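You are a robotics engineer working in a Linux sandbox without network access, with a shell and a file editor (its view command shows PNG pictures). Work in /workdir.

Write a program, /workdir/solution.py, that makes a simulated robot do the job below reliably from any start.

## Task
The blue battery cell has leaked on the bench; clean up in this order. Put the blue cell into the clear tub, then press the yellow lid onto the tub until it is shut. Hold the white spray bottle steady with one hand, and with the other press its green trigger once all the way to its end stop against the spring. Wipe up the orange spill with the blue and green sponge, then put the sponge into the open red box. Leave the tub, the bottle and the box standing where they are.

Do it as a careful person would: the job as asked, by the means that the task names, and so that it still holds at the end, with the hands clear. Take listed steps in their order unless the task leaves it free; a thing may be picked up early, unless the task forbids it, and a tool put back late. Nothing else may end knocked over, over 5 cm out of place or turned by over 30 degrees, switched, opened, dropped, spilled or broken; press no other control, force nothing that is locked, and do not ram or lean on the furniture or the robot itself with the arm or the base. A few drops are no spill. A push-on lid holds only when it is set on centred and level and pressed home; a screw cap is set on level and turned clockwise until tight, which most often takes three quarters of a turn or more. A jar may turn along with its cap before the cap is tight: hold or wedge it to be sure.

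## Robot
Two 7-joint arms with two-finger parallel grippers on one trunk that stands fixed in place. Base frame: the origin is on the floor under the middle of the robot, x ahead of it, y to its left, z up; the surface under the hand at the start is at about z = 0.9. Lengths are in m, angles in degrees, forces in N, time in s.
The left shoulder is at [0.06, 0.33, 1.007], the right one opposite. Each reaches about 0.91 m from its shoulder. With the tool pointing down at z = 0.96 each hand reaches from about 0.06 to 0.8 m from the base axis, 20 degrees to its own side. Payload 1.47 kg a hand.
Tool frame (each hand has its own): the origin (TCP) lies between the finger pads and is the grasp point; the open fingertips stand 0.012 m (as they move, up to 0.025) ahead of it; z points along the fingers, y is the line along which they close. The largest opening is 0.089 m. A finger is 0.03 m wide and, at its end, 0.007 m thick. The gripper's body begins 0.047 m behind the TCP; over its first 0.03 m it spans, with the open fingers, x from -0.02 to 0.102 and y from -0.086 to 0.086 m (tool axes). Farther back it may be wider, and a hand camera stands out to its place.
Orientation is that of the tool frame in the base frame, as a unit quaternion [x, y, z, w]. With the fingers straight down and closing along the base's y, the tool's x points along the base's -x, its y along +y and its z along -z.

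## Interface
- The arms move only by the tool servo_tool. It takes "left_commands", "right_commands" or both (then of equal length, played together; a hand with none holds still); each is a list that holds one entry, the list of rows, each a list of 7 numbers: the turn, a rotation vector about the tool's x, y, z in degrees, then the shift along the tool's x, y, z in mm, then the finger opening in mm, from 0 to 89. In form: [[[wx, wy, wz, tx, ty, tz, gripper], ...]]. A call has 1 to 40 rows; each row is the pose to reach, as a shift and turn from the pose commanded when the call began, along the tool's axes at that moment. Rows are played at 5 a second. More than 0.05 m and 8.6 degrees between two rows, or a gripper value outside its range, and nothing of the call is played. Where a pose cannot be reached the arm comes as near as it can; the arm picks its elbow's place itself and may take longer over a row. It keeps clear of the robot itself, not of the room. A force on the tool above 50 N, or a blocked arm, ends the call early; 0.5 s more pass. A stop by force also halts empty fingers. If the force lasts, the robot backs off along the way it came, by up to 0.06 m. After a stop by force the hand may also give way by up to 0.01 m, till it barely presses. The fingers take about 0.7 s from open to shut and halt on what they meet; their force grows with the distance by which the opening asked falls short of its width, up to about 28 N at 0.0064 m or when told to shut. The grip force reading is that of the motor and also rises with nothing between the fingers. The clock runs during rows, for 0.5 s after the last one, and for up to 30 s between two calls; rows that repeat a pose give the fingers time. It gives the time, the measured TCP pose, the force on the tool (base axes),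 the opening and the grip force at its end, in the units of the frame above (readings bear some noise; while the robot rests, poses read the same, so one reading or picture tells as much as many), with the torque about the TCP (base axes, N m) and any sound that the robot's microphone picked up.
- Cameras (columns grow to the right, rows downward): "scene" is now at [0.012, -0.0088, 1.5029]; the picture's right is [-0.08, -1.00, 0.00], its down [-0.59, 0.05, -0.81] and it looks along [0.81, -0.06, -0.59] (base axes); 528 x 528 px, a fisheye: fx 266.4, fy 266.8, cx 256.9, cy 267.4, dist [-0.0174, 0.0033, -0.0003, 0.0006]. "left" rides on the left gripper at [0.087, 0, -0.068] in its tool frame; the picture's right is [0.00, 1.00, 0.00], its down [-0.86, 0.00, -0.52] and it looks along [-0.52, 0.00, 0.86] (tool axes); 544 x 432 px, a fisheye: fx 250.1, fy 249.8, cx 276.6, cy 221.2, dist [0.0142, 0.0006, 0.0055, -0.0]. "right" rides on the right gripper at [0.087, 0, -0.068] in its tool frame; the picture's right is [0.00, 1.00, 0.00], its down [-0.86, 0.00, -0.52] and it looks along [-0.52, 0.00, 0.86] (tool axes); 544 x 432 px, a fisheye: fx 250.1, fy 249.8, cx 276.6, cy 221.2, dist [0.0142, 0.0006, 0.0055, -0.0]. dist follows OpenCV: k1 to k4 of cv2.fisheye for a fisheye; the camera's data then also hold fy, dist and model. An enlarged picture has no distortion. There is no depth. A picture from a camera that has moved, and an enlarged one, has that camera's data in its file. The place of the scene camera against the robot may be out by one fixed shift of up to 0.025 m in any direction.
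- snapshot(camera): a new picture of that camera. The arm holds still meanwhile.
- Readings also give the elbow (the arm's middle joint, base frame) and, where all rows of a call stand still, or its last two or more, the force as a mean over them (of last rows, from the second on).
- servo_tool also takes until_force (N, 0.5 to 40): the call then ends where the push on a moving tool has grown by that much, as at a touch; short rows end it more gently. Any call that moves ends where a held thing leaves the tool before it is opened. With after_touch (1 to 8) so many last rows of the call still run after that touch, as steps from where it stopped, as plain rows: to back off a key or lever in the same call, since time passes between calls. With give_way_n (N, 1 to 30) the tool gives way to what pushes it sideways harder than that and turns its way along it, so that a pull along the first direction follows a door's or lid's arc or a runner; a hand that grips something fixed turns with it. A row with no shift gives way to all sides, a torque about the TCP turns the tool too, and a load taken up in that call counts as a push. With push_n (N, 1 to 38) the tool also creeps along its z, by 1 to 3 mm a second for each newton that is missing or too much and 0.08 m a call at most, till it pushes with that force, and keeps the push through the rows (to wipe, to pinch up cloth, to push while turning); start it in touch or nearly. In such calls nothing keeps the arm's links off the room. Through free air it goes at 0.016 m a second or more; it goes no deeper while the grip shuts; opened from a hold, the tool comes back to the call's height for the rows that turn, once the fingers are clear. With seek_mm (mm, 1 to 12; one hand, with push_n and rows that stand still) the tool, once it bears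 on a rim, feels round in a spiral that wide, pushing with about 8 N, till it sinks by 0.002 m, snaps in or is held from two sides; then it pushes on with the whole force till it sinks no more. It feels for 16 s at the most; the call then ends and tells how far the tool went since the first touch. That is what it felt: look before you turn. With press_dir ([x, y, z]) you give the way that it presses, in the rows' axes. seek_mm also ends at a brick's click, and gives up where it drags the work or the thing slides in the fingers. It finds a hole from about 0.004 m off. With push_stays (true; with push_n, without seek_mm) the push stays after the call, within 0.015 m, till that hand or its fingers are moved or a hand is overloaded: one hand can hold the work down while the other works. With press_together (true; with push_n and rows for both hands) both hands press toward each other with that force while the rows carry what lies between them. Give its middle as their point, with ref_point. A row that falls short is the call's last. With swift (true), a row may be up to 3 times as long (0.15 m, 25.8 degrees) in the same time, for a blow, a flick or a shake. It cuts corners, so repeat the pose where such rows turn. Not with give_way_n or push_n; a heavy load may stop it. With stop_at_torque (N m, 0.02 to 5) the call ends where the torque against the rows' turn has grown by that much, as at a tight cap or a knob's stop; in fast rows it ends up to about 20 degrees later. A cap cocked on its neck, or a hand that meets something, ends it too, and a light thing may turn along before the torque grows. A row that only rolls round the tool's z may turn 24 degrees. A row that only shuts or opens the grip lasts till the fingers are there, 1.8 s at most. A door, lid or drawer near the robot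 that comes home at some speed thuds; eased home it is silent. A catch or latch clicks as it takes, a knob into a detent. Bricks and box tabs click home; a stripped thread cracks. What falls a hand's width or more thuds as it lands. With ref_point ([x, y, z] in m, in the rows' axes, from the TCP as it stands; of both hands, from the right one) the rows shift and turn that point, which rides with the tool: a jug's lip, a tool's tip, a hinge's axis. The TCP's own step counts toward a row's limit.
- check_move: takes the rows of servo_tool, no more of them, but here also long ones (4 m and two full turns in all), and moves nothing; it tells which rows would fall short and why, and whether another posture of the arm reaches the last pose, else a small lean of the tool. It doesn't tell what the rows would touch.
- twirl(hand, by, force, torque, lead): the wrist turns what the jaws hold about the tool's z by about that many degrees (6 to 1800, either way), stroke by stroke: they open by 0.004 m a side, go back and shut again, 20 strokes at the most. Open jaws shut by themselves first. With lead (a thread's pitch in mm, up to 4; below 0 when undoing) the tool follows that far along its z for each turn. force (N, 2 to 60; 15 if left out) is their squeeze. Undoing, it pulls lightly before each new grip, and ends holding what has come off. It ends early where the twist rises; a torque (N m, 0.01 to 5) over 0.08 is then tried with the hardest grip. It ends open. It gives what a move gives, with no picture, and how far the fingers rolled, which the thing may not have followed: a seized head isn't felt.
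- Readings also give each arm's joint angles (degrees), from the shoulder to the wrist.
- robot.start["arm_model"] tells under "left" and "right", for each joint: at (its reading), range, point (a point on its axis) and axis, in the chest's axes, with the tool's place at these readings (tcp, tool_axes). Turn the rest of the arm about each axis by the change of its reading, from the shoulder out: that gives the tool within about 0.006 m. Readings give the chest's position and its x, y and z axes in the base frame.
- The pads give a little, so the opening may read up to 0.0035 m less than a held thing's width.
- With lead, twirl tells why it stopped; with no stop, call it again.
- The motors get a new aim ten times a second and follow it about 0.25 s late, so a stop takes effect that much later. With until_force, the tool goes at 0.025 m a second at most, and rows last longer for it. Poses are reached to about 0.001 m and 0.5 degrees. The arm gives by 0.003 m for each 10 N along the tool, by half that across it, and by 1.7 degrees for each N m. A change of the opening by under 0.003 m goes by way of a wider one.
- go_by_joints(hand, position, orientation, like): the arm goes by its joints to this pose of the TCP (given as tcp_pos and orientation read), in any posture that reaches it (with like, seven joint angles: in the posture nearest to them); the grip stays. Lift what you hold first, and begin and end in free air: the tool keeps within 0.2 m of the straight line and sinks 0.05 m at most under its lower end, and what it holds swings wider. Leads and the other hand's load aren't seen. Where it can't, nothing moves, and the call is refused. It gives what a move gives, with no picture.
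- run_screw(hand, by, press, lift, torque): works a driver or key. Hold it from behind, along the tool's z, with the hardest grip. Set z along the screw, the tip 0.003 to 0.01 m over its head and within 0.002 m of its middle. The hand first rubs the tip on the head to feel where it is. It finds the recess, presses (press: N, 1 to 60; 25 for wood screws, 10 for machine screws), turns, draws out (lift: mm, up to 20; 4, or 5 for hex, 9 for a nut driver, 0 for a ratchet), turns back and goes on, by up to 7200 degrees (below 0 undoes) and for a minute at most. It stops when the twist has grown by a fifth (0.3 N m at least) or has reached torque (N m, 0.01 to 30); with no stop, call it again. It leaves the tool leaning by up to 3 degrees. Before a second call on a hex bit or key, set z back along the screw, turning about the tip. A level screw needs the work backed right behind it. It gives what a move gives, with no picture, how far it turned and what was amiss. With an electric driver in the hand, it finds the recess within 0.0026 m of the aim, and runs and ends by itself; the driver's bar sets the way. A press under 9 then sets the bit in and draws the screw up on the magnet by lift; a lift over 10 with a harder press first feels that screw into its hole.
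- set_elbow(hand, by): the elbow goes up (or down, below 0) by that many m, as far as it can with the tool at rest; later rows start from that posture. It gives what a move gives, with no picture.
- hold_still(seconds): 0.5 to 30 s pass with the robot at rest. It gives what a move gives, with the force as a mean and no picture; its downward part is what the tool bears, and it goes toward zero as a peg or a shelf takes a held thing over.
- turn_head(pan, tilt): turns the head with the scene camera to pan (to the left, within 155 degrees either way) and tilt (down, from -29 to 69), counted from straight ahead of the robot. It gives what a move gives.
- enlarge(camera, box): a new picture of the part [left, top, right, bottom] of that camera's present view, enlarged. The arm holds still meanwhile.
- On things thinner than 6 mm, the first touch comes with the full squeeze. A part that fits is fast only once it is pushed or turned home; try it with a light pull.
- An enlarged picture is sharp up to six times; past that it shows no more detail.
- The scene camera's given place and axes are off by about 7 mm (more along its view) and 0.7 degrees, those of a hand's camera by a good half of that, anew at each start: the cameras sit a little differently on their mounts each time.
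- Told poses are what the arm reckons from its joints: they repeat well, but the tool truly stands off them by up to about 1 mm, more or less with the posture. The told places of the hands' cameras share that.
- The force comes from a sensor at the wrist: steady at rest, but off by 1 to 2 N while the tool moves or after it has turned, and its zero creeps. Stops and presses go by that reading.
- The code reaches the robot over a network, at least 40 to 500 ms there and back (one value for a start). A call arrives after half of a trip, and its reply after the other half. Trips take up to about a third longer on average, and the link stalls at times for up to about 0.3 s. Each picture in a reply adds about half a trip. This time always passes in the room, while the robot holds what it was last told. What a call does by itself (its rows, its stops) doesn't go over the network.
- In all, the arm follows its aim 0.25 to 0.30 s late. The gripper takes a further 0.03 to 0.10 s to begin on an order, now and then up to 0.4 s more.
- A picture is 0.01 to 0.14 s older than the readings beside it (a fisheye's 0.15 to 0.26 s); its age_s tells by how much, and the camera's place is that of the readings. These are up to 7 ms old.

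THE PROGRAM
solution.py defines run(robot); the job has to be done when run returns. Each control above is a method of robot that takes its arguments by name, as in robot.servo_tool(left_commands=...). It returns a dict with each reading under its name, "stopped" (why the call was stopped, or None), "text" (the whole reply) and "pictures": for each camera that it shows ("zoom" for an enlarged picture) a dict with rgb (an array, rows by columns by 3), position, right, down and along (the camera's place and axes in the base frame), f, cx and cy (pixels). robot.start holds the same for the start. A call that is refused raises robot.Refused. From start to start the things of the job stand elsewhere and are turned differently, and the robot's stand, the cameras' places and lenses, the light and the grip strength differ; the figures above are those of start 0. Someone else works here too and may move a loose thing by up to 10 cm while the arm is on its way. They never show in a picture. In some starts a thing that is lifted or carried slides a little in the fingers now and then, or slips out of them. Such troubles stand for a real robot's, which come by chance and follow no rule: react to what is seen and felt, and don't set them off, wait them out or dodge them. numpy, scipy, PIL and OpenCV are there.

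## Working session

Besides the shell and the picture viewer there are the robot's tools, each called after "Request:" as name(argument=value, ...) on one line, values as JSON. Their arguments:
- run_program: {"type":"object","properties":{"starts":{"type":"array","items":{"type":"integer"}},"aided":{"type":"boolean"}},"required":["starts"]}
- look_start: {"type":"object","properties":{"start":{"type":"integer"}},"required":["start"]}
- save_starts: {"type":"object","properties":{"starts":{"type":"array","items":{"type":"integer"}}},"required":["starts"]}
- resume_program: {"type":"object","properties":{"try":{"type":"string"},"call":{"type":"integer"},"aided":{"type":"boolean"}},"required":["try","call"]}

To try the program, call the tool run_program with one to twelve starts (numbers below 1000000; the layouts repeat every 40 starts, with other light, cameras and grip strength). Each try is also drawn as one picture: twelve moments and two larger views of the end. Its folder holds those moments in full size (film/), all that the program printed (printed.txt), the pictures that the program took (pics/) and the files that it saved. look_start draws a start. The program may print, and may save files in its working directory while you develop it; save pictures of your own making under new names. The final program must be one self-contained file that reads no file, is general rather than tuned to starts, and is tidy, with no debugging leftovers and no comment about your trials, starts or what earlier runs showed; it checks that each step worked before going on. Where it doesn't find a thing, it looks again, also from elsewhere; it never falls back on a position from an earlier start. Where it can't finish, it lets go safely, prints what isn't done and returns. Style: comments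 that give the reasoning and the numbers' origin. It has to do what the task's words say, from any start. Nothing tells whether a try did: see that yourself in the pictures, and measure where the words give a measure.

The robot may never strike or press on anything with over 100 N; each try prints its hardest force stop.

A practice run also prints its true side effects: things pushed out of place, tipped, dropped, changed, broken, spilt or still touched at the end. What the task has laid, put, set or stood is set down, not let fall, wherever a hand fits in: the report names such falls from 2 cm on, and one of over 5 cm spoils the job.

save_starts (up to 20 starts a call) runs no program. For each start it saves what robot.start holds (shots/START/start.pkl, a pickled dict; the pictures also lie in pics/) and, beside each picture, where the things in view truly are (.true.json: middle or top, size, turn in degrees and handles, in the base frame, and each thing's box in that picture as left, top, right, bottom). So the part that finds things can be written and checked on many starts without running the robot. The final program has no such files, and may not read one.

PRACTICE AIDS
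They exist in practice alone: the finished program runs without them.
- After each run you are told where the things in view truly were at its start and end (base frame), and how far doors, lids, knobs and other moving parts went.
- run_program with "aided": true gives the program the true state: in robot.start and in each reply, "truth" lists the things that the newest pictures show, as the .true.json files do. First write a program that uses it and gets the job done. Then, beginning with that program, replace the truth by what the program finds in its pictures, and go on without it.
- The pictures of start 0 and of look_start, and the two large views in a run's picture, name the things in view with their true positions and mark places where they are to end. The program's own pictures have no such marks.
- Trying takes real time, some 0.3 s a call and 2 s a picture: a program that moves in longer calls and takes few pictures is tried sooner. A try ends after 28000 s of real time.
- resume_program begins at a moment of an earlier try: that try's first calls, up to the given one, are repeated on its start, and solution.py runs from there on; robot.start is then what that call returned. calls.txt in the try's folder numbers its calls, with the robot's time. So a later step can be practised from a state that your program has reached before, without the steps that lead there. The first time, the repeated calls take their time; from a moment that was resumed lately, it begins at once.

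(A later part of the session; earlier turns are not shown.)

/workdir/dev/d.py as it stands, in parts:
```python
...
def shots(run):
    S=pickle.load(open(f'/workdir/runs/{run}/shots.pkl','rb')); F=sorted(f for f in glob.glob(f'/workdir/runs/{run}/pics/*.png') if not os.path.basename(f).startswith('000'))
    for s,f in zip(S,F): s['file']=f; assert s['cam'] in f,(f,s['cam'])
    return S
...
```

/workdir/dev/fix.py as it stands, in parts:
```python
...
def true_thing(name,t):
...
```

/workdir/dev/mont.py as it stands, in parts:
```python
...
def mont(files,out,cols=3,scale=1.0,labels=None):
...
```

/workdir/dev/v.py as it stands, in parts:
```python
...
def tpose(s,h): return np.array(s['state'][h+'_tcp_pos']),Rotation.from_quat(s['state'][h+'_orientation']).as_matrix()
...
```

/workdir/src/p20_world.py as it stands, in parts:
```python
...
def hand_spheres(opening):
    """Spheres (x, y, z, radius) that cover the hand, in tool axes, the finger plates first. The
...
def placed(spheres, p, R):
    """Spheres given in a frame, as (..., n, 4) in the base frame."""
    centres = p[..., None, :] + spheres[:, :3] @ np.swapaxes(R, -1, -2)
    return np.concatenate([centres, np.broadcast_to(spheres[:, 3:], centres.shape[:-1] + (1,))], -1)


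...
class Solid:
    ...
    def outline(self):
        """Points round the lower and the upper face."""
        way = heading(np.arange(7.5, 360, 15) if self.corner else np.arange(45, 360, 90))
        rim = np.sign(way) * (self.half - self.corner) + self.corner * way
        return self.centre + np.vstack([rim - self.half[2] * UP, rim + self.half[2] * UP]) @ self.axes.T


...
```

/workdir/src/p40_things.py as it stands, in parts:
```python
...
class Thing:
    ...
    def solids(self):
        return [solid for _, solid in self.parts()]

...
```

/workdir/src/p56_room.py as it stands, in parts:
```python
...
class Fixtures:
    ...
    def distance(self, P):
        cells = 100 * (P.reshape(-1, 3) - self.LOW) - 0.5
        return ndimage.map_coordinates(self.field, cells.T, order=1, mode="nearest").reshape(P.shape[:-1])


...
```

```bash
cd /workdir
sed -n '/== box_the_sponge/,$p' runs/014_start1/log.txt | cut -c1-220 | head -90
```

```text
== box_the_sponge cpu 59
205 servo r 373.8 [0.4276, 0.0551, 0.9871] F [-0.5, 1.4, 0.7] w 0.0395 8.1  
      moved cleaning sponge [0.45, -0.013, 1.035] -> [0.442, 0.054, 0.966] tilt None yaw None 
206 go_by r 375.7 [0.3706, 0.1195, 1.0548] F [-2.0, 3.0, 1.2] w 0.0395 7.3 3.0 
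      moved cleaning sponge [0.442, 0.054, 0.966] -> [0.383, 0.13, 1.036] tilt None yaw None 
   note sponge [0.3793 0.1272 1.042 ] -97 up [-0.6  0.4  0.7] err [-4. -3.  6.] 5
207 servo l 377.2 [0.1605, 0.4999, 1.3198] F [0.3, -0.1, -0.3] w 0.07 0.1  
208 go_by l 380.0 [0.2893, 0.4479, 1.2417] F [0.0, -0.1, -0.4] w 0.07 0.1 2.0 
209 go_by l 381.9 [0.3684, 0.3358, 1.1702] F [-0.2, -0.6, 0.2] w 0.07 0.1 1.0 
210 go_by l 383.9 [0.3895, 0.2116, 1.1054] F [-0.2, -0.4, 0.1] w 0.07 0.1 2.0 
212 snapshot {'camera': 'left'} 31
213 servo l 388.9 [0.384, 0.1648, 1.0693] F [0.2, 0.0, 0.0] w 0.07 0.0  
214 servo l 390.3 [0.385, 0.1658, 1.0693] F [1.4, 3.4, 0.0] w 0.0173 12.9  
      moved cleaning sponge [0.383, 0.13, 1.035] -> [0.382, 0.127, 1.037] tilt None yaw None 
215 servo r 392.1 [0.3702, 0.1195, 1.0548] F [-2.3, 3.1, 1.5] w 0.0887 0.0  
      moved cleaning sponge [0.382, 0.127, 1.037] -> [0.38, 0.125, 1.038] tilt None yaw None 
216 servo r 393.6 [0.3401, 0.0904, 1.0977] F [-2.3, 3.1, 1.4] w 0.0887 0.1  
218 snapshot {'camera': 'right'} 32
219 go_by r 397.4 [0.6856, -0.262, 1.2713] F [-1.4, 2.1, -0.3] w 0.0887 0.1 2.0 
220 go_by r 399.3 [0.6398, -0.379, 1.2393] F [-0.6, 1.2, -0.4] w 0.0887 0.0 1.0 
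221 go_by r 401.2 [0.5454, -0.4701, 1.2542] F [-0.5, 0.5, -0.5] w 0.0887 0.0 5.0 
222 go_by r 403.1 [0.4219, -0.518, 1.286] F [-0.1, 0.4, -0.7] w 0.0887 0.1 2.0 
223 go_by r 404.9 [0.2879, -0.5239, 1.3116] F [-0.6, 0.6, -0.2] w 0.0887 0.0 1.0 
224 go_by r 406.8 [0.1596, -0.5002, 1.3199] F [-0.8, 0.8, 0.8] w 0.0887 0.1 0.0 
225 go_by l 409.9 [0.5218, 0.2144, 1.1914] F [-0.2, -0.5, 0.0] w 0.0168 11.7 0.0 
      moved cleaning sponge [0.38, 0.125, 1.038] -> [0.528, 0.181, 1.154] tilt None yaw None 
226 go_by l 411.8 [0.6268, 0.292, 1.3084] F [0.0, -0.3, -0.2] w 0.0168 11.5 2.0 
      moved cleaning sponge [0.528, 0.181, 1.154] -> [0.647, 0.265, 1.271] tilt None yaw None 
227 go_by l 413.7 [0.7847, 0.1291, 1.0509] F [0.3, -0.5, -0.3] w 0.0168 11.5 1.0 
      moved cleaning sponge [0.647, 0.265, 1.271] -> [0.792, 0.094, 1.016] tilt None yaw None 
229 snapshot {'camera': 'left'} 33
   note box [0.7904 0.1055 0.9   ] 82 up [0. 0. 1.] err [-3. -2.  0.] 1
   find box [33] 0.02 True q 0.93
   note box [0.7934 0.1081 0.9   ] 82 up [0. 0. 1.] err [0. 0. 0.] 1
230 servo l 416.5 [0.7847, 0.1299, 1.0522] F [-0.1, 0.1, 0.0] w 0.0168 11.5  
231 servo l 419.1 [0.7844, 0.1312, 1.0215] F [0.0, 1.8, 0.3] w 0.0168 12.1  stopped in row 2 (left hand): the force on the tool changed by as much as was asked; the commanded pose now lies on the 
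      moved cleaning sponge [0.792, 0.095, 1.017] -> [0.792, 0.096, 0.986] tilt None yaw None 
      moved reject box lid [0.724, 0.118, 1.015] -> [0.724, 0.118, 1.015] tilt None yaw None 104.2
Traceback (most recent call last):
  File "solution.py", line 2096, in logged
    try: return step(job)
                ~~~~^^^^^
  File "solution.py", line 1971, in box_the_sponge
    stow(job, hand)
    ~~~~^^^^^^^^^^^
  File "solution.py", line 1453, in stow
    job.lower(hand, p, beyond=0.008)
    ~~~~~~~~~^^^^^^^^^^^^^^^^^^^^^^^
  File "solution.py", line 1168, in lower
    self.rig.move(hand, p + 0.015 * UP, until_force=6, rest=1)
    ~~~~~~~~~~~~~^^^^^^^^^^^^^^^^^^^^^^^^^^^^^^^^^^^^^^^^^^^^^
  File "solution.py", line 481, in move
    raise Trouble(stopped)
<run_path>.Trouble: stopped in row 2 (left hand): the force on the tool changed by as much as was asked; the commanded pose now lies on the row's line, as far along as the tool got

      moved reject box lid [0.724, 0.118, 1.015] -> [0.724, 0.118, 1.015] tilt None yaw None 104.4
233 servo l 423.6 [0.7813, 0.1292, 1.0702] F [-0.1, -0.1, -0.3] w 0.0168 12.0   left hand out of reach, approached as far as the arm can: row 3 (row 3: the arm is stretched; short by 0.011 m and 0.0 degrees)
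      moved cleaning sponge [0.791, 0.096, 0.987] -> [0.789, 0.094, 1.035] tilt None yaw None 
      moved reject box lid [0.724, 0.118, 1.015] -> [0.724, 0.118, 1.015] tilt None yaw None 105.0
234 go_by l 425.4 [0.77, 0.2972, 1.308] F [-0.3, -0.2, -0.1] w 0.0168 11.2 2.0 
      moved cleaning sponge [0.789, 0.094, 1.035] -> [0.801, 0.271, 1.279] tilt None yaw None 
235 go_by l 427.2 [0.5133, 0.5059, 1.3227] F [0.1, 0.1, -0.1] w 0.0168 11.9 4.0 
      moved cleaning sponge [0.801, 0.271, 1.279] -> [0.531, 0.505, 1.276] tilt None yaw None 
236 go_by l 429.6 [0.1612, 0.5004, 1.32] F [0.2, -0.2, -0.2] w 0.0168 12.0 1.0 
      moved cleaning sponge [0.531, 0.505, 1.276] -> [0.159, 0.499, 1.27] tilt None yaw None 
237 go_by l 432.2 [0.2856, 0.3166, 1.3318] F [0.4, 0.1, 0.0] w 0.0168 11.2 2.0 
      moved cleaning sponge [0.159, 0.499, 1.27] -> [0.285, 0.315, 1.282] tilt None yaw None 
239 snapshot {'camera': 'left'} 34
240 servo l 435.5 [0.2856, 0.3858, 1.3321] F [0.5, -0.1, -0.3] w 0.0168 11.9  
      moved cleaning sponge [0.285, 0.315, 1.282] -> [0.285, 0.384, 1.282] tilt None yaw None 
242 snapshot {'camera': 'left'} 35
243 servo l 438.6 [0.3456, 0.3524, 1.332] F [0.3, 0.3, -0.7] w 0.0168 11.7  
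      moved cleaning sponge [0.284, 0.384, 1.282] -> [0.344, 0.35, 1.282] tilt None yaw None 
245 snapshot {'camera': 'left'} 36
246 go_by r 442.1 [0.1909, -0.374, 1.3545] F [-1.1, 0.9, 0.8] w 0.0887 0.0 1.0 
247 go_by r 443.6 [0.2863, -0.2826, 1.3316] F [-0.9, 1.4, 1.1] w 0.0887 0.1 2.0 
249 snapshot {'camera': 'right'} 37
250 servo r 446.7 [0.2845, -0.2139, 1.3318] F [-1.1, 1.0, 1.1] w 0.0887 0.0  
252 snapshot {'camera': 'right'} 38
253 servo r 449.8 [0.3446, -0.2491, 1.3323] F [-1.4, 1.3, 1.3] w 0.0887 0.1  
255 snapshot {'camera': 'right'} 39
256 go_by l 453.8 [0.3833, 0.3895, 1.3253] F [0.0, 0.0, -0.2] w 0.0168 11.5 3.0 
      moved cleaning sponge [0.345, 0.349, 1.282] -> [0.391, 0.393, 1.275] tilt None yaw None 
257 go_by l 455.8 [0.4242, 0.4185, 1.3066] F [-0.3, 0.0, -0.4] w 0.0168 11.2 1.0 
      moved cleaning sponge [0.391, 0.393, 1.275] -> [0.44, 0.427, 1.26] tilt None yaw None 
258 go_by l 457.7 [0.4652, 0.4324, 1.2778] F [-0.3, 0.3, -0.7] w 0.0168 11.1 1.0 
      moved cleaning sponge [0.44, 0.427, 1.26] -> [0.49, 0.442, 1.235] tilt None yaw None 
260 snapshot {'camera': 'left'} 40
261 servo l 460.8 [0.4662, 0.4997, 1.2774] F [-0.3, -0.2, -0.1] w 0.0168 11.6  
      moved cleaning sponge [0.49, 0.442, 1.234] -> [0.49, 0.51, 1.235] tilt None yaw None 
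```

View /workdir/runs/014_start1/film.png

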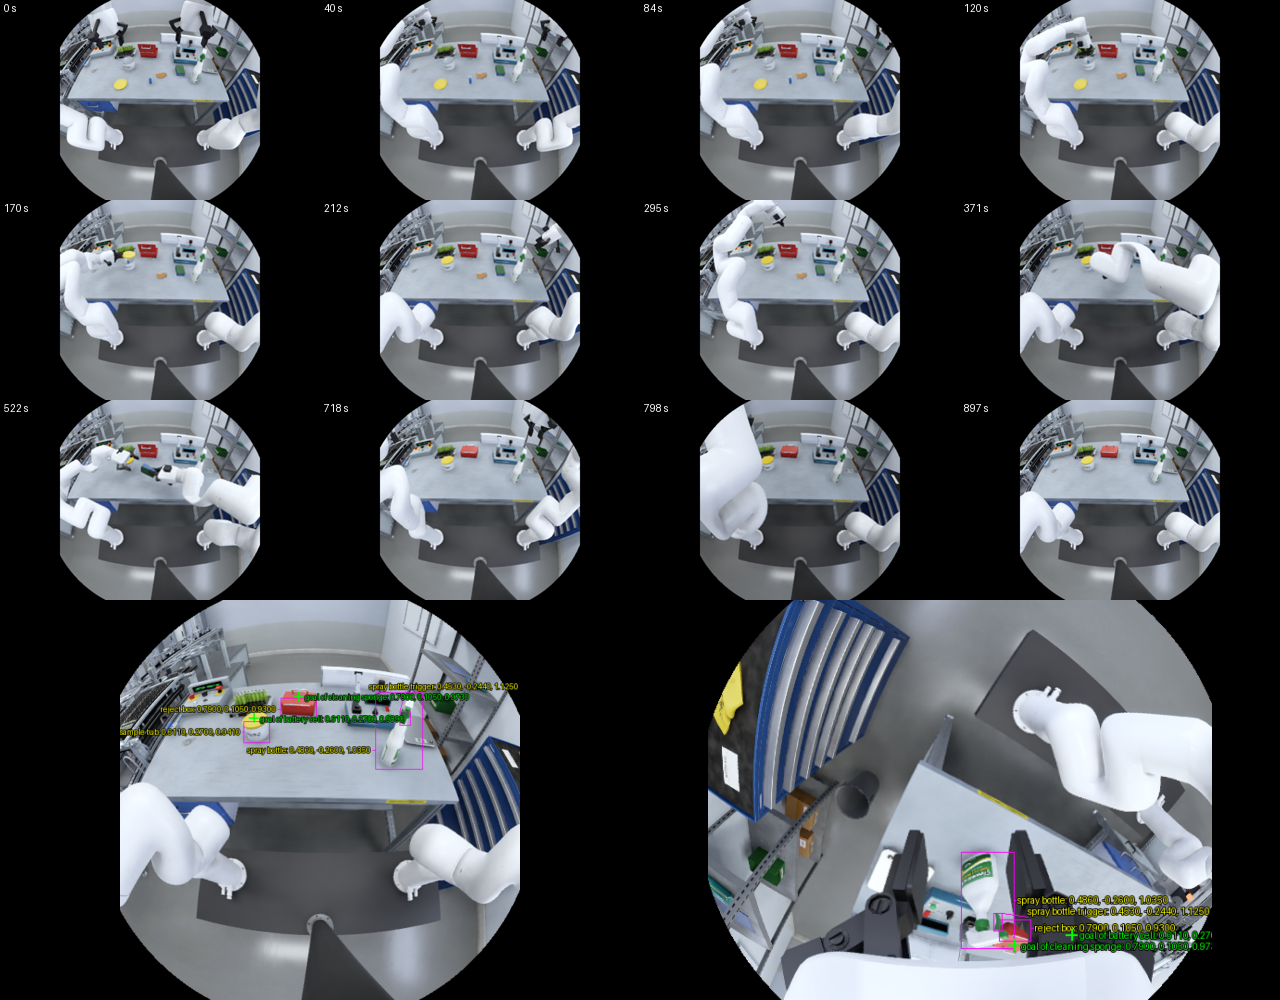

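```bash
cd /workdir && sed -n '/== box_the_sponge/,$p' runs/014_start1/log.txt | grep -v "moved cleaning" | grep -v -E "^\s+(File|~|\^|return|stow|job|self|raise)" | cut -c1-200 | sed -n '60,175p' | grep -v snapshot
```

```text
264 servo l 464.0 [0.5262, 0.4652, 1.2781] F [0.2, -0.1, 0.3] w 0.0165 11.5  
267 go_by r 467.9 [0.4582, -0.2437, 1.3184] F [-0.5, 0.0, 0.3] w 0.0887 0.1 4.0 
268 go_by r 469.8 [0.5586, -0.2064, 1.3046] F [0.6, -0.7, 0.1] w 0.0887 0.1 0.0 
269 go_by r 471.6 [0.6364, -0.1492, 1.2882] F [1.0, -0.5, -0.3] w 0.0887 0.0 1.0 
270 go_by r 473.5 [0.6856, -0.0855, 1.2696] F [0.5, -0.4, -1.3] w 0.0887 0.0 0.0 
273 servo r 476.6 [0.6859, -0.0172, 1.2693] F [0.7, -0.5, -1.1] w 0.0887 0.2  
276 servo r 479.8 [0.7451, -0.0497, 1.2696] F [0.8, 0.4, -1.0] w 0.0887 0.2  
   note box [0.7985 0.1117 0.9   ] 82 up [0. 0. 1.] err [ 6.  4. -0.] 1
   find box [34, 40, 37, 43] 1.0 True q 0.83
279 go_by r 494.4 [0.5792, -0.1632, 1.3737] F [0.7, 0.1, -1.1] w 0.0887 0.0 1.0 
280 go_by r 496.3 [0.3618, -0.3536, 1.409] F [0.4, 0.1, -0.5] w 0.0887 0.1 2.0 
281 go_by r 498.0 [0.1595, -0.4999, 1.3193] F [-1.1, 1.3, 1.0] w 0.0887 0.2 0.0 
282 go_by l 501.6 [0.5552, 0.3213, 1.1361] F [-0.1, 0.0, -0.1] w 0.0165 11.0 6.0 
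283 go_by l 503.4 [0.5069, 0.1897, 1.1474] F [0.1, 0.5, 0.2] w 0.0165 11.2 2.0 
284 go_by l 505.2 [0.4428, 0.1251, 1.0418] F [0.4, 0.3, -0.3] w 0.0165 11.6 1.0 
   note sponge [0.4265 0.0838 1.0273] -111 up [-0.3  0.9 -0.2] err [-0.  5.  0.] 4
285 servo r 506.4 [0.1599, -0.5003, 1.3196] F [-0.8, 1.0, 0.8] w 0.07 0.1  
286 go_by r 508.4 [0.373, -0.2597, 1.2672] F [-0.3, -0.6, 1.0] w 0.07 0.1 0.0 
287 go_by r 510.2 [0.397, -0.0369, 1.2201] F [0.0, -1.4, 1.7] w 0.07 0.0 2.0 
288 go_by r 512.1 [0.3789, -0.0074, 1.0532] F [-0.3, -1.0, 1.8] w 0.07 0.0 2.0 
291 servo r 517.0 [0.4048, 0.0435, 1.0371] F [-0.1, -0.3, -0.2] w 0.07 0.0  
292 servo r 518.4 [0.4048, 0.0431, 1.0372] F [-0.1, -0.8, -0.1] w 0.0165 11.3  
293 servo l 520.0 [0.443, 0.125, 1.0417] F [0.3, 0.3, 0.0] w 0.0887 0.1  
294 servo l 521.6 [0.4628, 0.1787, 1.06] F [0.4, 0.1, -0.2] w 0.0887 0.0  
297 go_by l 525.0 [0.4419, 0.2252, 1.0396] F [0.2, 0.1, -0.1] w 0.0887 0.1 0.0 
298 go_by l 526.5 [0.4152, 0.2783, 1.0498] F [-0.3, 0.2, 0.1] w 0.0887 0.0 0.0 
299 go_by l 529.1 [0.4075, 0.4134, 1.0639] F [-0.4, 0.1, -0.2] w 0.0887 0.0 3.0 
300 go_by l 531.1 [0.3259, 0.5061, 1.1861] F [-0.1, -0.2, -0.6] w 0.0887 0.0 0.0 
301 go_by l 533.0 [0.16, 0.4995, 1.3196] F [0.5, 0.3, -0.2] w 0.0887 0.1 1.0 
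302 go_by r 536.7 [0.5216, 0.0081, 1.3865] F [0.2, -0.2, 0.4] w 0.0165 10.9 4.0 
303 go_by r 538.4 [0.4848, 0.0074, 1.5832] F [0.6, -0.5, -0.4] w 0.0165 11.2 5.0 
304 go_by r 540.1 [0.5075, 0.0755, 1.5347] F [0.5, -0.6, -0.9] w 0.0165 11.8 5.0 
305 go_by r 541.8 [0.7953, 0.0595, 1.0362] F [-0.1, 0.5, -0.4] w 0.0165 11.0 4.0 
   note box [0.7915 0.1132 0.9   ] 82 up [0. 0. 1.] err [-1.  5. -0.] 1
   find box [48] 0.02 True q 0.93
   note box [0.7924 0.1129 0.9   ] 81 up [0. 0. 1.] err [-1.  5. -0.] -0
308 servo r 544.8 [0.7873, 0.0599, 1.0377] F [0.1, 0.5, -1.1] w 0.0165 11.1  
309 servo r 547.3 [0.787, 0.0597, 1.0007] F [0.3, -0.2, -0.1] w 0.0165 11.1  
310 servo r 549.3 [0.7868, 0.0597, 0.991] F [0.4, -0.6, -0.7] w 0.0165 11.3  stopped in row 6 (right hand): the force on the tool changed by as much as was asked; the commanded pose now lies on the
      moved reject box lid [0.724, 0.118, 1.015] -> [0.723, 0.12, 1.015] tilt None yaw None 105.0
311 servo r 550.4 [0.7868, 0.0593, 0.9921] F [0.4, -0.7, -0.1] w 0.0445 0.1  
   note sponge [0.8025 0.096  0.966 ] -102 up [ 0.1  1.  -0.3] err [-8. 12. 30.] 7
312 servo r 551.8 [0.7879, 0.0606, 1.0375] F [-0.2, 0.0, -0.1] w 0.0445 0.0  
313 go_by r 556.0 [0.6785, 0.0654, 1.2563] F [0.3, 0.4, -0.7] w 0.0445 0.1 2.0 
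314 go_by r 557.9 [0.5891, -0.0747, 1.3985] F [0.6, 0.3, -1.3] w 0.0445 0.0 1.0 
315 go_by r 559.8 [0.6046, -0.2067, 1.3785] F [0.6, 0.5, -1.6] w 0.0445 0.1 1.0 
316 go_by r 561.7 [0.6461, -0.2254, 1.2715] F [0.6, 0.9, -2.5] w 0.0445 0.0 2.0 
317 go_by r 563.5 [0.6715, -0.1194, 1.142] F [0.7, 1.2, -2.9] w 0.0445 0.1 2.0 
318 go_by r 565.2 [0.5873, 0.0718, 0.9762] F [0.8, 1.3, -3.1] w 0.0445 0.1 1.0 
319 go_by r 566.5 [0.657, 0.0841, 0.9675] F [0.9, 1.3, -3.5] w 0.0445 0.2 1.0 
   note box [0.7841 0.12   0.9   ] -129 up [0. 0. 1.] err [-7. 12. -0.] 152
   find box [49] 0.125 True q 0.69
   note box [0.7933 0.1182 0.9   ] -118 up [0. 0. 1.] err [ 2. 10. -0.] 163
Traceback (most recent call last):
<run_path>.Trouble: the sponge is not in the box

323 go_by r 572.0 [0.7264, -0.1938, 1.213] F [0.6, 1.8, -3.9] w 0.0445 0.0 1.0 
      moved reject box [0.791, 0.108, 0.93] -> [0.79, 0.105, 0.93] tilt 0 yaw 83.0 
      moved reject box lid [0.722, 0.121, 1.015] -> [0.792, 0.105, 0.97] tilt None yaw None 5.7
324 go_by r 574.3 [0.5898, -0.4296, 1.3383] F [0.1, 2.1, -3.2] w 0.0445 0.1 3.0 
325 go_by r 576.8 [0.3352, -0.5824, 1.3164] F [-0.6, 2.5, -1.8] w 0.0445 0.1 1.0 
326 go_by r 578.5 [0.1598, -0.4999, 1.3206] F [-1.2, 1.5, -1.1] w 0.0445 0.1 0.0 
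327 go_by r 581.1 [0.236, -0.5641, 1.2703] F [-1.1, 1.7, -0.1] w 0.0445 0.1 0.0 
328 go_by r 583.0 [0.3235, -0.5368, 1.2622] F [-1.5, 1.7, -0.3] w 0.0445 0.0 2.0 
329 go_by r 584.7 [0.3606, -0.4129, 1.3326] F [-1.1, 2.1, -0.5] w 0.0445 0.0 2.0 
332 servo r 588.6 [0.361, -0.3453, 1.3314] F [-1.4, 2.1, -0.4] w 0.0445 0.0  
335 servo r 592.0 [0.421, -0.3793, 1.3311] F [-1.1, 2.2, -0.4] w 0.0445 0.2  
338 go_by l 596.4 [0.2857, 0.4559, 1.2842] F [-0.3, 0.1, 0.1] w 0.0887 0.0 3.0 
339 go_by l 598.2 [0.3641, 0.3724, 1.2472] F [-0.4, -0.1, 0.2] w 0.0887 0.0 6.0 
340 go_by l 600.0 [0.3853, 0.2764, 1.238] F [-0.7, -0.4, 0.4] w 0.0887 0.1 4.0 
341 go_by l 601.7 [0.357, 0.2029, 1.2686] F [-0.1, 0.0, 0.3] w 0.0887 0.1 1.0 
342 go_by l 603.5 [0.3003, 0.1872, 1.3318] F [0.4, -0.2, -0.3] w 0.0887 0.1 1.0 
345 servo l 607.4 [0.3007, 0.2544, 1.3322] F [0.3, 0.0, 0.1] w 0.0887 0.1  
348 servo l 610.5 [0.3615, 0.2209, 1.3318] F [0.3, 0.2, 0.2] w 0.0887 0.0  
351 go_by l 614.5 [0.4823, 0.1808, 1.3043] F [-0.4, 0.0, 0.0] w 0.0887 0.0 2.0 
352 go_by l 616.5 [0.6069, 0.2085, 1.2805] F [-0.4, 0.2, 0.6] w 0.0887 0.0 1.0 
353 go_by l 618.5 [0.7043, 0.2982, 1.2725] F [0.0, 0.0, 0.3] w 0.0887 0.0 1.0 
356 servo l 621.9 [0.705, 0.3687, 1.2717] F [-0.2, 0.0, 0.3] w 0.0887 0.0  
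359 servo l 625.3 [0.7655, 0.3333, 1.2714] F [0.0, 0.0, -0.3] w 0.0887 0.2  
362 go_by r 629.0 [0.5014, -0.3964, 1.3184] F [-0.4, 1.1, -0.8] w 0.0445 0.0 1.0 
363 go_by r 630.8 [0.5796, -0.3847, 1.3013] F [-0.1, 0.7, -1.5] w 0.0445 0.2 1.0 
364 go_by r 632.5 [0.6477, -0.3404, 1.2838] F [0.2, 0.8, -2.0] w 0.0445 0.1 0.0 
365 go_by r 634.3 [0.6954, -0.2639, 1.272] F [0.5, 0.9, -3.0] w 0.0445 0.0 1.0 
368 servo r 637.6 [0.6956, -0.1941, 1.2722] F [0.4, 1.0, -2.6] w 0.0445 0.0  
371 servo r 640.9 [0.7555, -0.2287, 1.2712] F [1.0, 0.9, -2.7] w 0.0445 0.0  
   note box [0.8094 0.1093 0.9   ] 90 up [0. 0. 1.] err [19.  4.  0.] 7
   find box [50, 59, 53, 56] 1.0 True q 0.62
   find sponge [50, 59, 53, 56] 1.0 False q 0.00
374 go_by r 647.0 [0.6044, -0.4622, 1.2957] F [0.3, 0.7, -2.0] w 0.0445 0.1 0.0 
375 go_by r 649.5 [0.3807, -0.5458, 1.3156] F [-0.1, 0.9, -1.4] w 0.0445 0.1 0.0 
376 go_by r 651.3 [0.1603, -0.4996, 1.3198] F [-1.0, 1.8, -0.3] w 0.0445 0.0 0.0 
377 go_by l 653.1 [0.7506, 0.1099, 1.0864] F [-0.6, -0.3, 0.0] w 0.0887 0.1 5.0 
   note box [0.7469 0.1164 0.9   ] -96 up [0. 0. 1.] err [-43.  11.  -0.] -179
   find box [62] 0.125 True q 0.55
```

```bash
cd /workdir && sed -n '/== box_the_sponge/,$p' runs/014_start5/log.txt | grep -v -E "^\s+(File|~|\^|return|stow|job|self|raise)" | cut -c1-200 | grep -B6 -A4 "stopped in row" | grep -v Trouble | head -80
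```

```text
      moved cleaning sponge [0.809, 0.124, 1.021] -> [0.81, 0.125, 1.019] tilt None yaw None 
237 snapshot {'camera': 'left'} 35
   note box [0.8117 0.1275 0.9   ] 85 up [0. 0. 1.] err [-2. -2. -0.] -1
   find box [35] 0.02 True q 0.93
   note box [0.8143 0.1297 0.9   ] 86 up [0. 0. 1.] err [ 0.  1. -0.] -0
238 servo l 412.3 [0.8036, 0.1612, 1.0469] F [2.3, -1.1, 0.8] w 0.0175 11.1  
239 servo l 415.0 [0.803, 0.1629, 1.0095] F [-0.1, 1.9, 0.1] w 0.0175 11.6  stopped in row 2 (left hand): the force on the tool changed by as much as was asked; the commanded pose now lies on the 
      moved cleaning sponge [0.81, 0.125, 1.018] -> [0.809, 0.127, 0.981] tilt None yaw None 
      moved reject box lid [0.744, 0.134, 1.015] -> [0.744, 0.133, 1.015] tilt None yaw None 104.7
Traceback (most recent call last):

      moved reject box lid [0.744, 0.133, 1.015] -> [0.745, 0.133, 1.015] tilt None yaw None 104.2
241 servo l 419.2 [0.8032, 0.1605, 1.0529] F [0.1, 0.2, -0.3] w 0.0175 11.4   left hand out of reach, approached as far as the arm can: row 3 (row 3: the arm is stretched; short by 0.017 m and 0.0 deg
      moved cleaning sponge [0.809, 0.126, 0.981] -> [0.809, 0.124, 1.024] tilt None yaw None 
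--
293 snapshot {'camera': 'left'} 48
   note box [0.8124 0.1272 0.9   ] 85 up [0. 0. 1.] err [-2. -2.  0.] -1
   find box [48] 0.02 True q 0.92
   note box [0.8127 0.1271 0.9   ] 86 up [0. 0. 1.] err [-1. -2.  0.] -0
294 servo l 496.0 [0.803, 0.1543, 1.0471] F [0.1, 0.5, 0.2] w 0.0175 11.3  
      moved cleaning sponge [0.814, 0.126, 1.021] -> [0.81, 0.118, 1.019] tilt None yaw None 
295 servo l 498.5 [0.8028, 0.1562, 1.0171] F [0.0, 1.6, 0.0] w 0.0175 10.7  stopped in row 2 (left hand): the force on the tool changed by as much as was asked; the commanded pose now lies on the 
      moved cleaning sponge [0.81, 0.118, 1.019] -> [0.81, 0.12, 0.989] tilt None yaw None 
      moved reject box lid [0.744, 0.133, 1.015] -> [0.744, 0.133, 1.015] tilt None yaw None 104.4
Traceback (most recent call last):

      moved cleaning sponge [0.81, 0.12, 0.989] -> [0.809, 0.118, 0.989] tilt None yaw None 
      moved reject box lid [0.744, 0.133, 1.015] -> [0.744, 0.132, 1.015] tilt None yaw None 104.1
297 servo l 502.7 [0.8012, 0.1529, 1.0616] F [0.1, 0.1, -0.2] w 0.0175 11.3   left hand out of reach, approached as far as the arm can: row 3 (row 3: the arm is stretched; short by 0.016 m and 0.0 deg
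--
353 snapshot {'camera': 'left'} 61
   note box [0.8121 0.1257 0.9   ] 85 up [0. 0. 1.] err [-2. -2.  0.] -2
   find box [61] 0.02 True q 0.92
   note box [0.812  0.1268 0.9   ] 87 up [0. 0. 1.] err [-2. -1.  0.] 0
354 servo l 590.2 [0.8007, 0.1565, 1.0448] F [0.0, 0.0, -0.2] w 0.0175 10.9  
      moved cleaning sponge [0.814, 0.126, 1.018] -> [0.81, 0.121, 1.018] tilt None yaw None 
355 servo l 592.6 [0.7996, 0.1579, 1.0146] F [-0.2, 2.4, 0.4] w 0.0175 10.7  stopped in row 2 (left hand): the force on the tool changed by as much as was asked; the commanded pose now lies on the 
      moved cleaning sponge [0.81, 0.121, 1.018] -> [0.809, 0.122, 0.988] tilt None yaw None 
      moved reject box lid [0.744, 0.132, 1.015] -> [0.744, 0.132, 1.015] tilt None yaw None 104.5
Traceback (most recent call last):

      moved reject box lid [0.744, 0.132, 1.015] -> [0.744, 0.132, 1.015] tilt None yaw None 104.4
357 servo l 597.4 [0.7928, 0.181, 1.0686] F [0.4, -0.2, -0.6] w 0.0175 11.1  
      moved cleaning sponge [0.809, 0.121, 0.988] -> [0.803, 0.145, 1.041] tilt None yaw None 
--
409 snapshot {'camera': 'left'} 74
   note box [0.8116 0.1268 0.9   ] 86 up [0. 0. 1.] err [-1. -1.  0.] -1
   find box [74] 0.02 True q 0.94
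   note box [0.8125 0.1277 0.9   ] 87 up [0. 0. 1.] err [-1. -0.  0.] 0
410 servo l 678.1 [0.8012, 0.1565, 1.0482] F [0.0, -0.5, 0.0] w 0.0175 10.7  
      moved cleaning sponge [0.816, 0.123, 1.02] -> [0.812, 0.121, 1.021] tilt None yaw None 
411 servo l 680.8 [0.8008, 0.1592, 1.0119] F [-0.2, 2.1, 0.0] w 0.0175 10.6  stopped in row 2 (left hand): the force on the tool changed by as much as was asked; the commanded pose now lies on the 
      moved cleaning sponge [0.812, 0.121, 1.021] -> [0.811, 0.124, 0.984] tilt None yaw None 
      moved reject box lid [0.743, 0.132, 1.015] -> [0.744, 0.131, 1.015] tilt None yaw None 104.5
Traceback (most recent call last):

      moved cleaning sponge [0.811, 0.124, 0.984] -> [0.812, 0.121, 0.986] tilt None yaw None 
      moved reject box lid [0.744, 0.131, 1.015] -> [0.744, 0.13, 1.016] tilt None yaw None 103.5
413 servo l 686.2 [0.8002, 0.1544, 1.0728] F [0.0, -0.2, -0.1] w 0.0175 10.5  
--
465 snapshot {'camera': 'left'} 87
   note box [0.8113 0.1249 0.9   ] 87 up [0. 0. 1.] err [-2. -1.  0.] -1
   find box [87] 0.02 True q 0.93
   note box [0.8112 0.1245 0.9   ] 87 up [0. 0. 1.] err [-2. -2.  0.] -1
466 servo l 767.8 [0.7996, 0.1562, 1.0461] F [0.2, 0.3, -0.3] w 0.0175 10.3  
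      moved cleaning sponge [0.816, 0.126, 1.02] -> [0.811, 0.121, 1.02] tilt None yaw None 
467 servo l 770.5 [0.7978, 0.1572, 1.009] F [-0.3, 0.1, 0.0] w 0.0175 10.7  stopped in row 3 (left hand): the force on the tool changed by as much as was asked; the commanded pose now lies on the 
      moved cleaning sponge [0.811, 0.121, 1.02] -> [0.809, 0.121, 0.983] tilt None yaw None 
Traceback (most recent call last):

== stand_clear cpu 133
468 go_by l 772.5 [0.7277, 0.0062, 1.237] F [0.4, -0.3, -0.6] w 0.0175 10.3 3.0 
      moved cleaning sponge [0.809, 0.121, 0.983] -> [0.746, -0.028, 1.213] tilt None yaw None 
```

```bash
cd /workdir && cat dev/h.py dev/d.py dev/v.py dev/mont.py dev/t9.py; ls runs/014_start1/pics | head -80 | tr '\n' ' '; ls runs/014_start1/film; sed -n '225,234p' runs/014_start1/calls.txt | cut -c1-400
```

```text
import numpy as np, cv2, pickle, json, glob, os, sys, time
from scipy.spatial.transform import Rotation
np.set_printoptions(precision=4,suppress=True,linewidth=170)
def start(s): return pickle.load(open(f'/workdir/shots/{s}/start.pkl','rb'))
def loadpic(f):
    p=json.load(open(f[:-4]+'.json')); p={k:(np.array(v) if isinstance(v,list) else v) for k,v in p.items()}; p['rgb']=cv2.imread(f)[...,::-1].copy(); return p
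def truth(s):
    T={}
    for f in glob.glob(f'/workdir/shots/{s}/pics/*.true.json'):
        for t in json.load(open(f))['things']:
            if t['name']=='battery cell' and t['foot_top_z'][0]>0.904: continue
            T[t['name']]=t
    return T
STARTS=[s for s in range(40) if s!=13]
# dataset of logged pictures with truth
from h import *
def shots(run):
    S=pickle.load(open(f'/workdir/runs/{run}/shots.pkl','rb')); F=sorted(f for f in glob.glob(f'/workdir/runs/{run}/pics/*.png') if not os.path.basename(f).startswith('000'))
    for s,f in zip(S,F): s['file']=f; assert s['cam'] in f,(f,s['cam'])
    return S
RUNS=[os.path.basename(d) for d in sorted(glob.glob('/workdir/runs/01[02]_start*'))]
if __name__=='__main__':
    for i,s in enumerate(shots(sys.argv[1])): print(i,os.path.basename(s['file']),s['step'],s['by'][-3:],{h:v[0] for h,v in s['held'].items()})
from d import *
for f in sorted(glob.glob('/workdir/src/p*.py')):
    if 'p9' not in f: exec(compile(open(f).read(),f,'exec'))
exec(open('/workdir/dev/fix.py').read())
from mont import mont
_st=start(1); ARMS={h:Arm(_st['arm_model'][h],np.array(_st['chest position'])) for h in HANDS}
def tpose(s,h): return np.array(s['state'][h+'_tcp_pos']),Rotation.from_quat(s['state'][h+'_orientation']).as_matrix()
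def mk(s,mount=np.zeros(3),load=True):
    sp=[]
    for h in HANDS:
        p,R=tpose(s,h); sp.append(placed(sight_spheres(s['state'][h+'_grip_width']),p,R))
        if h in s['held'] and load: n,a,B=s['held'][h]; sp.append(placed(placed(FILLING[n]+(0,0,0,0.008),a,B),p,R))
        sp+=[placed(x,*f) for x,f in zip(LINK_SPHERES,ARMS[h].frames(s['state'][h+'_joint angles']))][:2 if h==s['cam'] else 3]
    pic=loadpic(s['file']); v=View(pic,tpose(s,s['cam']),mount,np.vstack(sp)); v.rgb=pic['rgb']; return v
def overlay(v):
    im=np.dstack([np.clip(v.layers['grey']*130,0,255)]*3)
    for c,col in dict(red=(0,0,255),orange=(0,140,255),yellow=(0,255,255),green=(0,255,0),blue=(255,80,0)).items():
        m=v.layers[c][...,None]; im=im*(1-m)+m*np.array(col)
    f=v.layers['free'][...,None]; return (im*(0.6+0.4*f)+(1-f)*np.array([70,0,70])).clip(0,255).astype(np.uint8)
import sys,cv2,numpy as np
def mont(files,out,cols=3,scale=1.0,labels=None):
    ims=[cv2.imread(f) if isinstance(f,str) else f for f in files]
    ims=[cv2.resize(i,None,fx=scale,fy=scale,interpolation=cv2.INTER_AREA if scale<1 else cv2.INTER_CUBIC) for i in ims]
    h=max(i.shape[0] for i in ims);w=max(i.shape[1] for i in ims)
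    rows=(len(ims)+cols-1)//cols
    M=np.zeros((rows*h,cols*w,3),np.uint8)
    for k,i in enumerate(ims):
        r,c=divmod(k,cols);M[r*h:r*h+i.shape[0],c*w:c*w+i.shape[1]]=i
        l=labels[k] if labels else (files[k][-28:] if isinstance(files[k],str) else str(k))
        cv2.putText(M,l,(c*w+3,r*h+14),0,0.45,(0,0,0),3);cv2.putText(M,l,(c*w+3,r*h+14),0,0.45,(0,255,255),1)
    cv2.imwrite(out,M)
if __name__=='__main__':
    mont(sys.argv[4:],sys.argv[1],int(sys.argv[2]),float(sys.argv[3]))
from v import *
def show(v,t,sc=2.5):
    P=Patch(v,t); ticks=(np.arange(PATCH*sc)-PATCH*sc/2)/P.focal/sc; n=len(ticks)
    w=v.project(v.p+np.dstack([*np.meshgrid(ticks,ticks),np.ones((n,n))])@P.R.T).astype(np.float32); im=cv2.remap(v.rgb[...,::-1].copy(),w,None,cv2.INTER_CUBIC)
    for d in painted(t,[P])[0]:
        cs,_=cv2.findContours((cv2.resize(d,(n,n))>0.5).astype(np.uint8),cv2.RETR_LIST,cv2.CHAIN_APPROX_NONE); cv2.drawContours(im,cs,-1,(255,0,255),1)
    return im
if __name__=='__main__':
    ims=[];L=[]
    for r in RUNS:
        for i,s in enumerate(shots(r)):
            if s['cam']=='scene' or not(s['by'][-1]=='push_trigger' or i==1) or len(ims)>=24: continue
            if s['truth']['spray bottle'].get('x') or (s['by'][-1]=='push_trigger' and s is not [x for x in shots(r) if x['by'][-1]=='push_trigger'][0] and s['n']!=[x for x in shots(r) if x['by'][-1]=='push_trigger'][0]['n']): continue
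            v=mk(s); T=true_thing('bottle',s['truth'][NAMES['bottle']])
            if Patch(v,T).free.mean()<0.6: continue
            t=fit(T,[v],ON_BENCH); ims.append(show(v,t)); L.append(f"{r[-4:]} {i} q{match(t,[v]):.2f} {np.round((t.p-T.p)[:2]*1000)} {wrap(azimuth(t.R[:,0])-azimuth(T.R[:,0])):.0f}")
    mont(ims,'/tmp/m.png',6,1.0,L)
000_left.json 000_left.png 000_right.json 000_right.png 000_scene.json 000_scene.png 005_left.json 005_left.png 009_left.json 009_left.png 012_left.json 012_left.png 016_right.json 016_right.png 019_right.json 019_right.png 023_right.json 023_right.png 031_left.json 031_left.png 034_left.json 034_left.png 038_left.json 038_left.png 045_right.json 045_right.png 049_right.json 049_right.png 053_right.json 053_right.png 060_left.json 060_left.png 065_left.json 065_left.png 075_left.json 075_left.png 084_left.json 084_left.png 087_left.json 087_left.png 091_left.json 091_left.png 097_left.json 097_left.png 105_left.json 105_left.png 119_left.json 119_left.png 134_left.json 134_left.png 139_left.json 139_left.png 151_right.json 151_right.png 157_right.json 157_right.png 164_right.json 164_right.png 199_left.json 199_left.png 208_right.json 208_right.png 215_right.json 215_right.png 236_right.json 236_right.png 239_right.json 239_right.png 249_left.json 249_left.png 256_right.json 256_right.png 268_left.json 268_left.png 278_left.json 278_left.png 282_left.json 282_left.png 285_left.json 285_left.png 00_0s.png
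01_40s.png
02_84s.png
03_120s.png
04_170s.png
05_212s.png
06_295s.png
07_371s.png
08_522s.png
09_718s.png
10_798s.png
11_897s.png
225 409.9 s go_by_joints
226 411.8 s go_by_joints
227 413.7 s go_by_joints
228 415.0 s hold_still
229 415.3 s snapshot
230 416.5 s servo_tool
231 419.1 s servo_tool
232 420.9 s hold_still
233 423.6 s servo_tool
234 425.4 s go_by_joints
```

```bash
cd /workdir/dev && cat > u1.py <<'E'
from v import *
from t9 import show
ims=[];L=[]
for run,idx in (('014_start1',(28,29,30,31,32,33,48,49)),('014_start5',(35,))):
    S=shots(run)
    for i in idx:
        s=S[i]; ims.append(s['file']); L.append(f"{run} {i} {s['by'][-2:]}")
        p,R=tpose(s,s['cam']); print(i,p,R[:,2],R[:,0])
mont(ims,'/tmp/m.png',3,1.0,L)
E
python3 u1.py
```

```text
28 [ 0.5564 -0.151   1.0033] [ 0.0001 -0.002  -1.    ] [ 0.9986  0.052  -0.0001]
29 [ 0.4735 -0.0731  1.0511] [ 0.0017  0.0171 -0.9999] [0.5015 0.865  0.0157]
30 [ 0.434  -0.0044  1.0527] [ 0.6575 -0.3598 -0.662 ] [-0.2516  0.7233 -0.643 ]
31 [0.3896 0.2119 1.1055] [-0.0992 -0.7964 -0.5965] [ 0.8567 -0.3733  0.3559]
32 [0.3399 0.0907 1.0979] [ 0.5074  0.472  -0.721 ] [-0.1119 -0.7935 -0.5982]
33 [0.7844 0.1298 1.0519] [ 0.1395 -0.7347 -0.6639] [0.9871 0.0497 0.1524]
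48 [0.7954 0.0592 1.0366] [ 0.318   0.7427 -0.5893] [ 0.1099 -0.6463 -0.7552]
49 [0.6567 0.0836 0.9673] [ 0.9767  0.1728 -0.127 ] [0.0313 0.4709 0.8816]
35 [0.8032 0.1615 1.0477] [ 0.1983 -0.7605 -0.6183] [0.9801 0.1625 0.1144]
```

View /tmp/m.png

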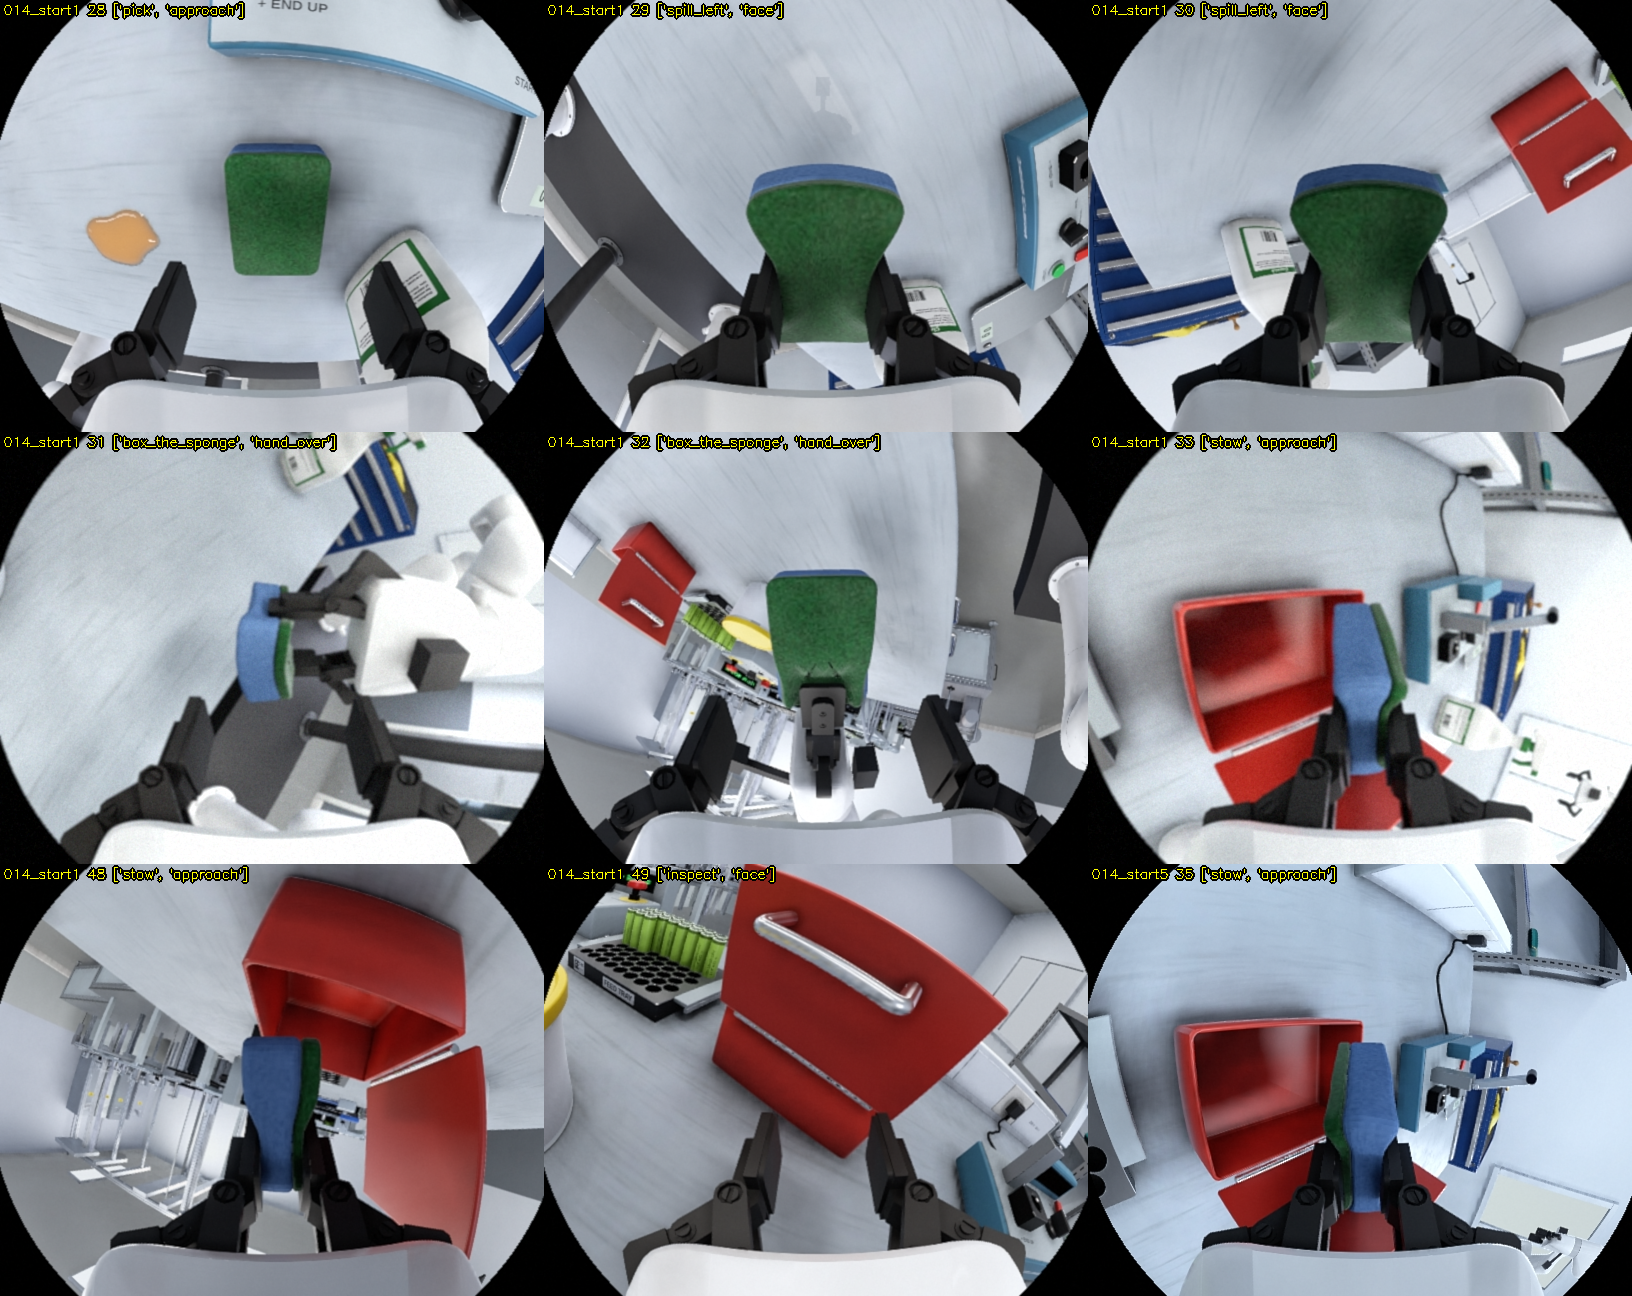

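```bash
cd /workdir/dev && cat > u2.py <<'E'
from v import *
E=[('014_start1',33,[0.7844, 0.1312, 1.0215]),('014_start5',35,[0.803, 0.1629, 1.0095]),('014_start5',48,[0.8028, 0.1562, 1.0171]),('014_start5',61,[0.7996, 0.1579, 1.0146]),('014_start5',74,[0.8008, 0.1592, 1.0119]),('014_start1',48,[0.7868, 0.0597, 0.991])]
for run,i,p in E:
    s=shots(run)[i]; _,R=tpose(s,s['cam']); p=np.array(p); T=s['truth']['reject box']; box=true_thing('box',T)
    lid=box.solids()[1]; sp=placed(hand_spheres(0.0175),p,R); d=lid.distance(sp[:,:3])-sp[:,3]
    C=(lid.outline()-p)@R
    print(run,i,'room',d.min().round(4),hand_spheres(0.0175)[d.argmin()], 'corners',C[np.argsort(np.linalg.norm(C-[0,0,-0.1],axis=1))[:2]].ravel())
print(s['truth']['reject box']); print(s['truth']['reject box lid'])
E
python3 u2.py
```

```text
014_start1 33 room 0.0151 [ 0.    -0.021 -0.103  0.038] corners [-0.048  -0.0096 -0.0833 -0.0519 -0.0105 -0.0836]
014_start5 35 room 0.0156 [ 0.     0.021 -0.103  0.038] corners [-0.0481  0.0098 -0.0822 -0.052   0.0088 -0.0825]
014_start5 48 room 0.016 [ 0.     0.021 -0.103  0.038] corners [-0.0471  0.0041 -0.0828 -0.0511  0.0034 -0.0831]
014_start5 61 room 0.0152 [ 0.     0.021 -0.103  0.038] corners [-0.046   0.0063 -0.0807 -0.0499  0.0053 -0.0811]
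014_start5 74 room 0.0157 [ 0.     0.021 -0.103  0.038] corners [-0.0481  0.0102 -0.0816 -0.052   0.0094 -0.0819]
014_start1 48 room 0.0106 [ 0.     0.03  -0.07   0.027] corners [-0.0534  0.0566 -0.0804 -0.0534  0.0606 -0.0806]
{'name': 'reject box', 'centre': [0.793, 0.108, 0.93], 'size': [0.15, 0.1, 0.06], 'yaw': 81.0, 'tilt': 0, 'foot_top_z': [0.9, 0.96]}
{'name': 'reject box lid', 'centre': [0.724, 0.118, 1.015], 'handles': [[0.692, 0.123, 1.035]], 'moves': 'turns', 'axis': [-0.15, -0.99, 0.0], 'pivot': [0.741, 0.116, 0.962], 'now': 105.0, 'shut_open': [0.0, 105.0]}
```

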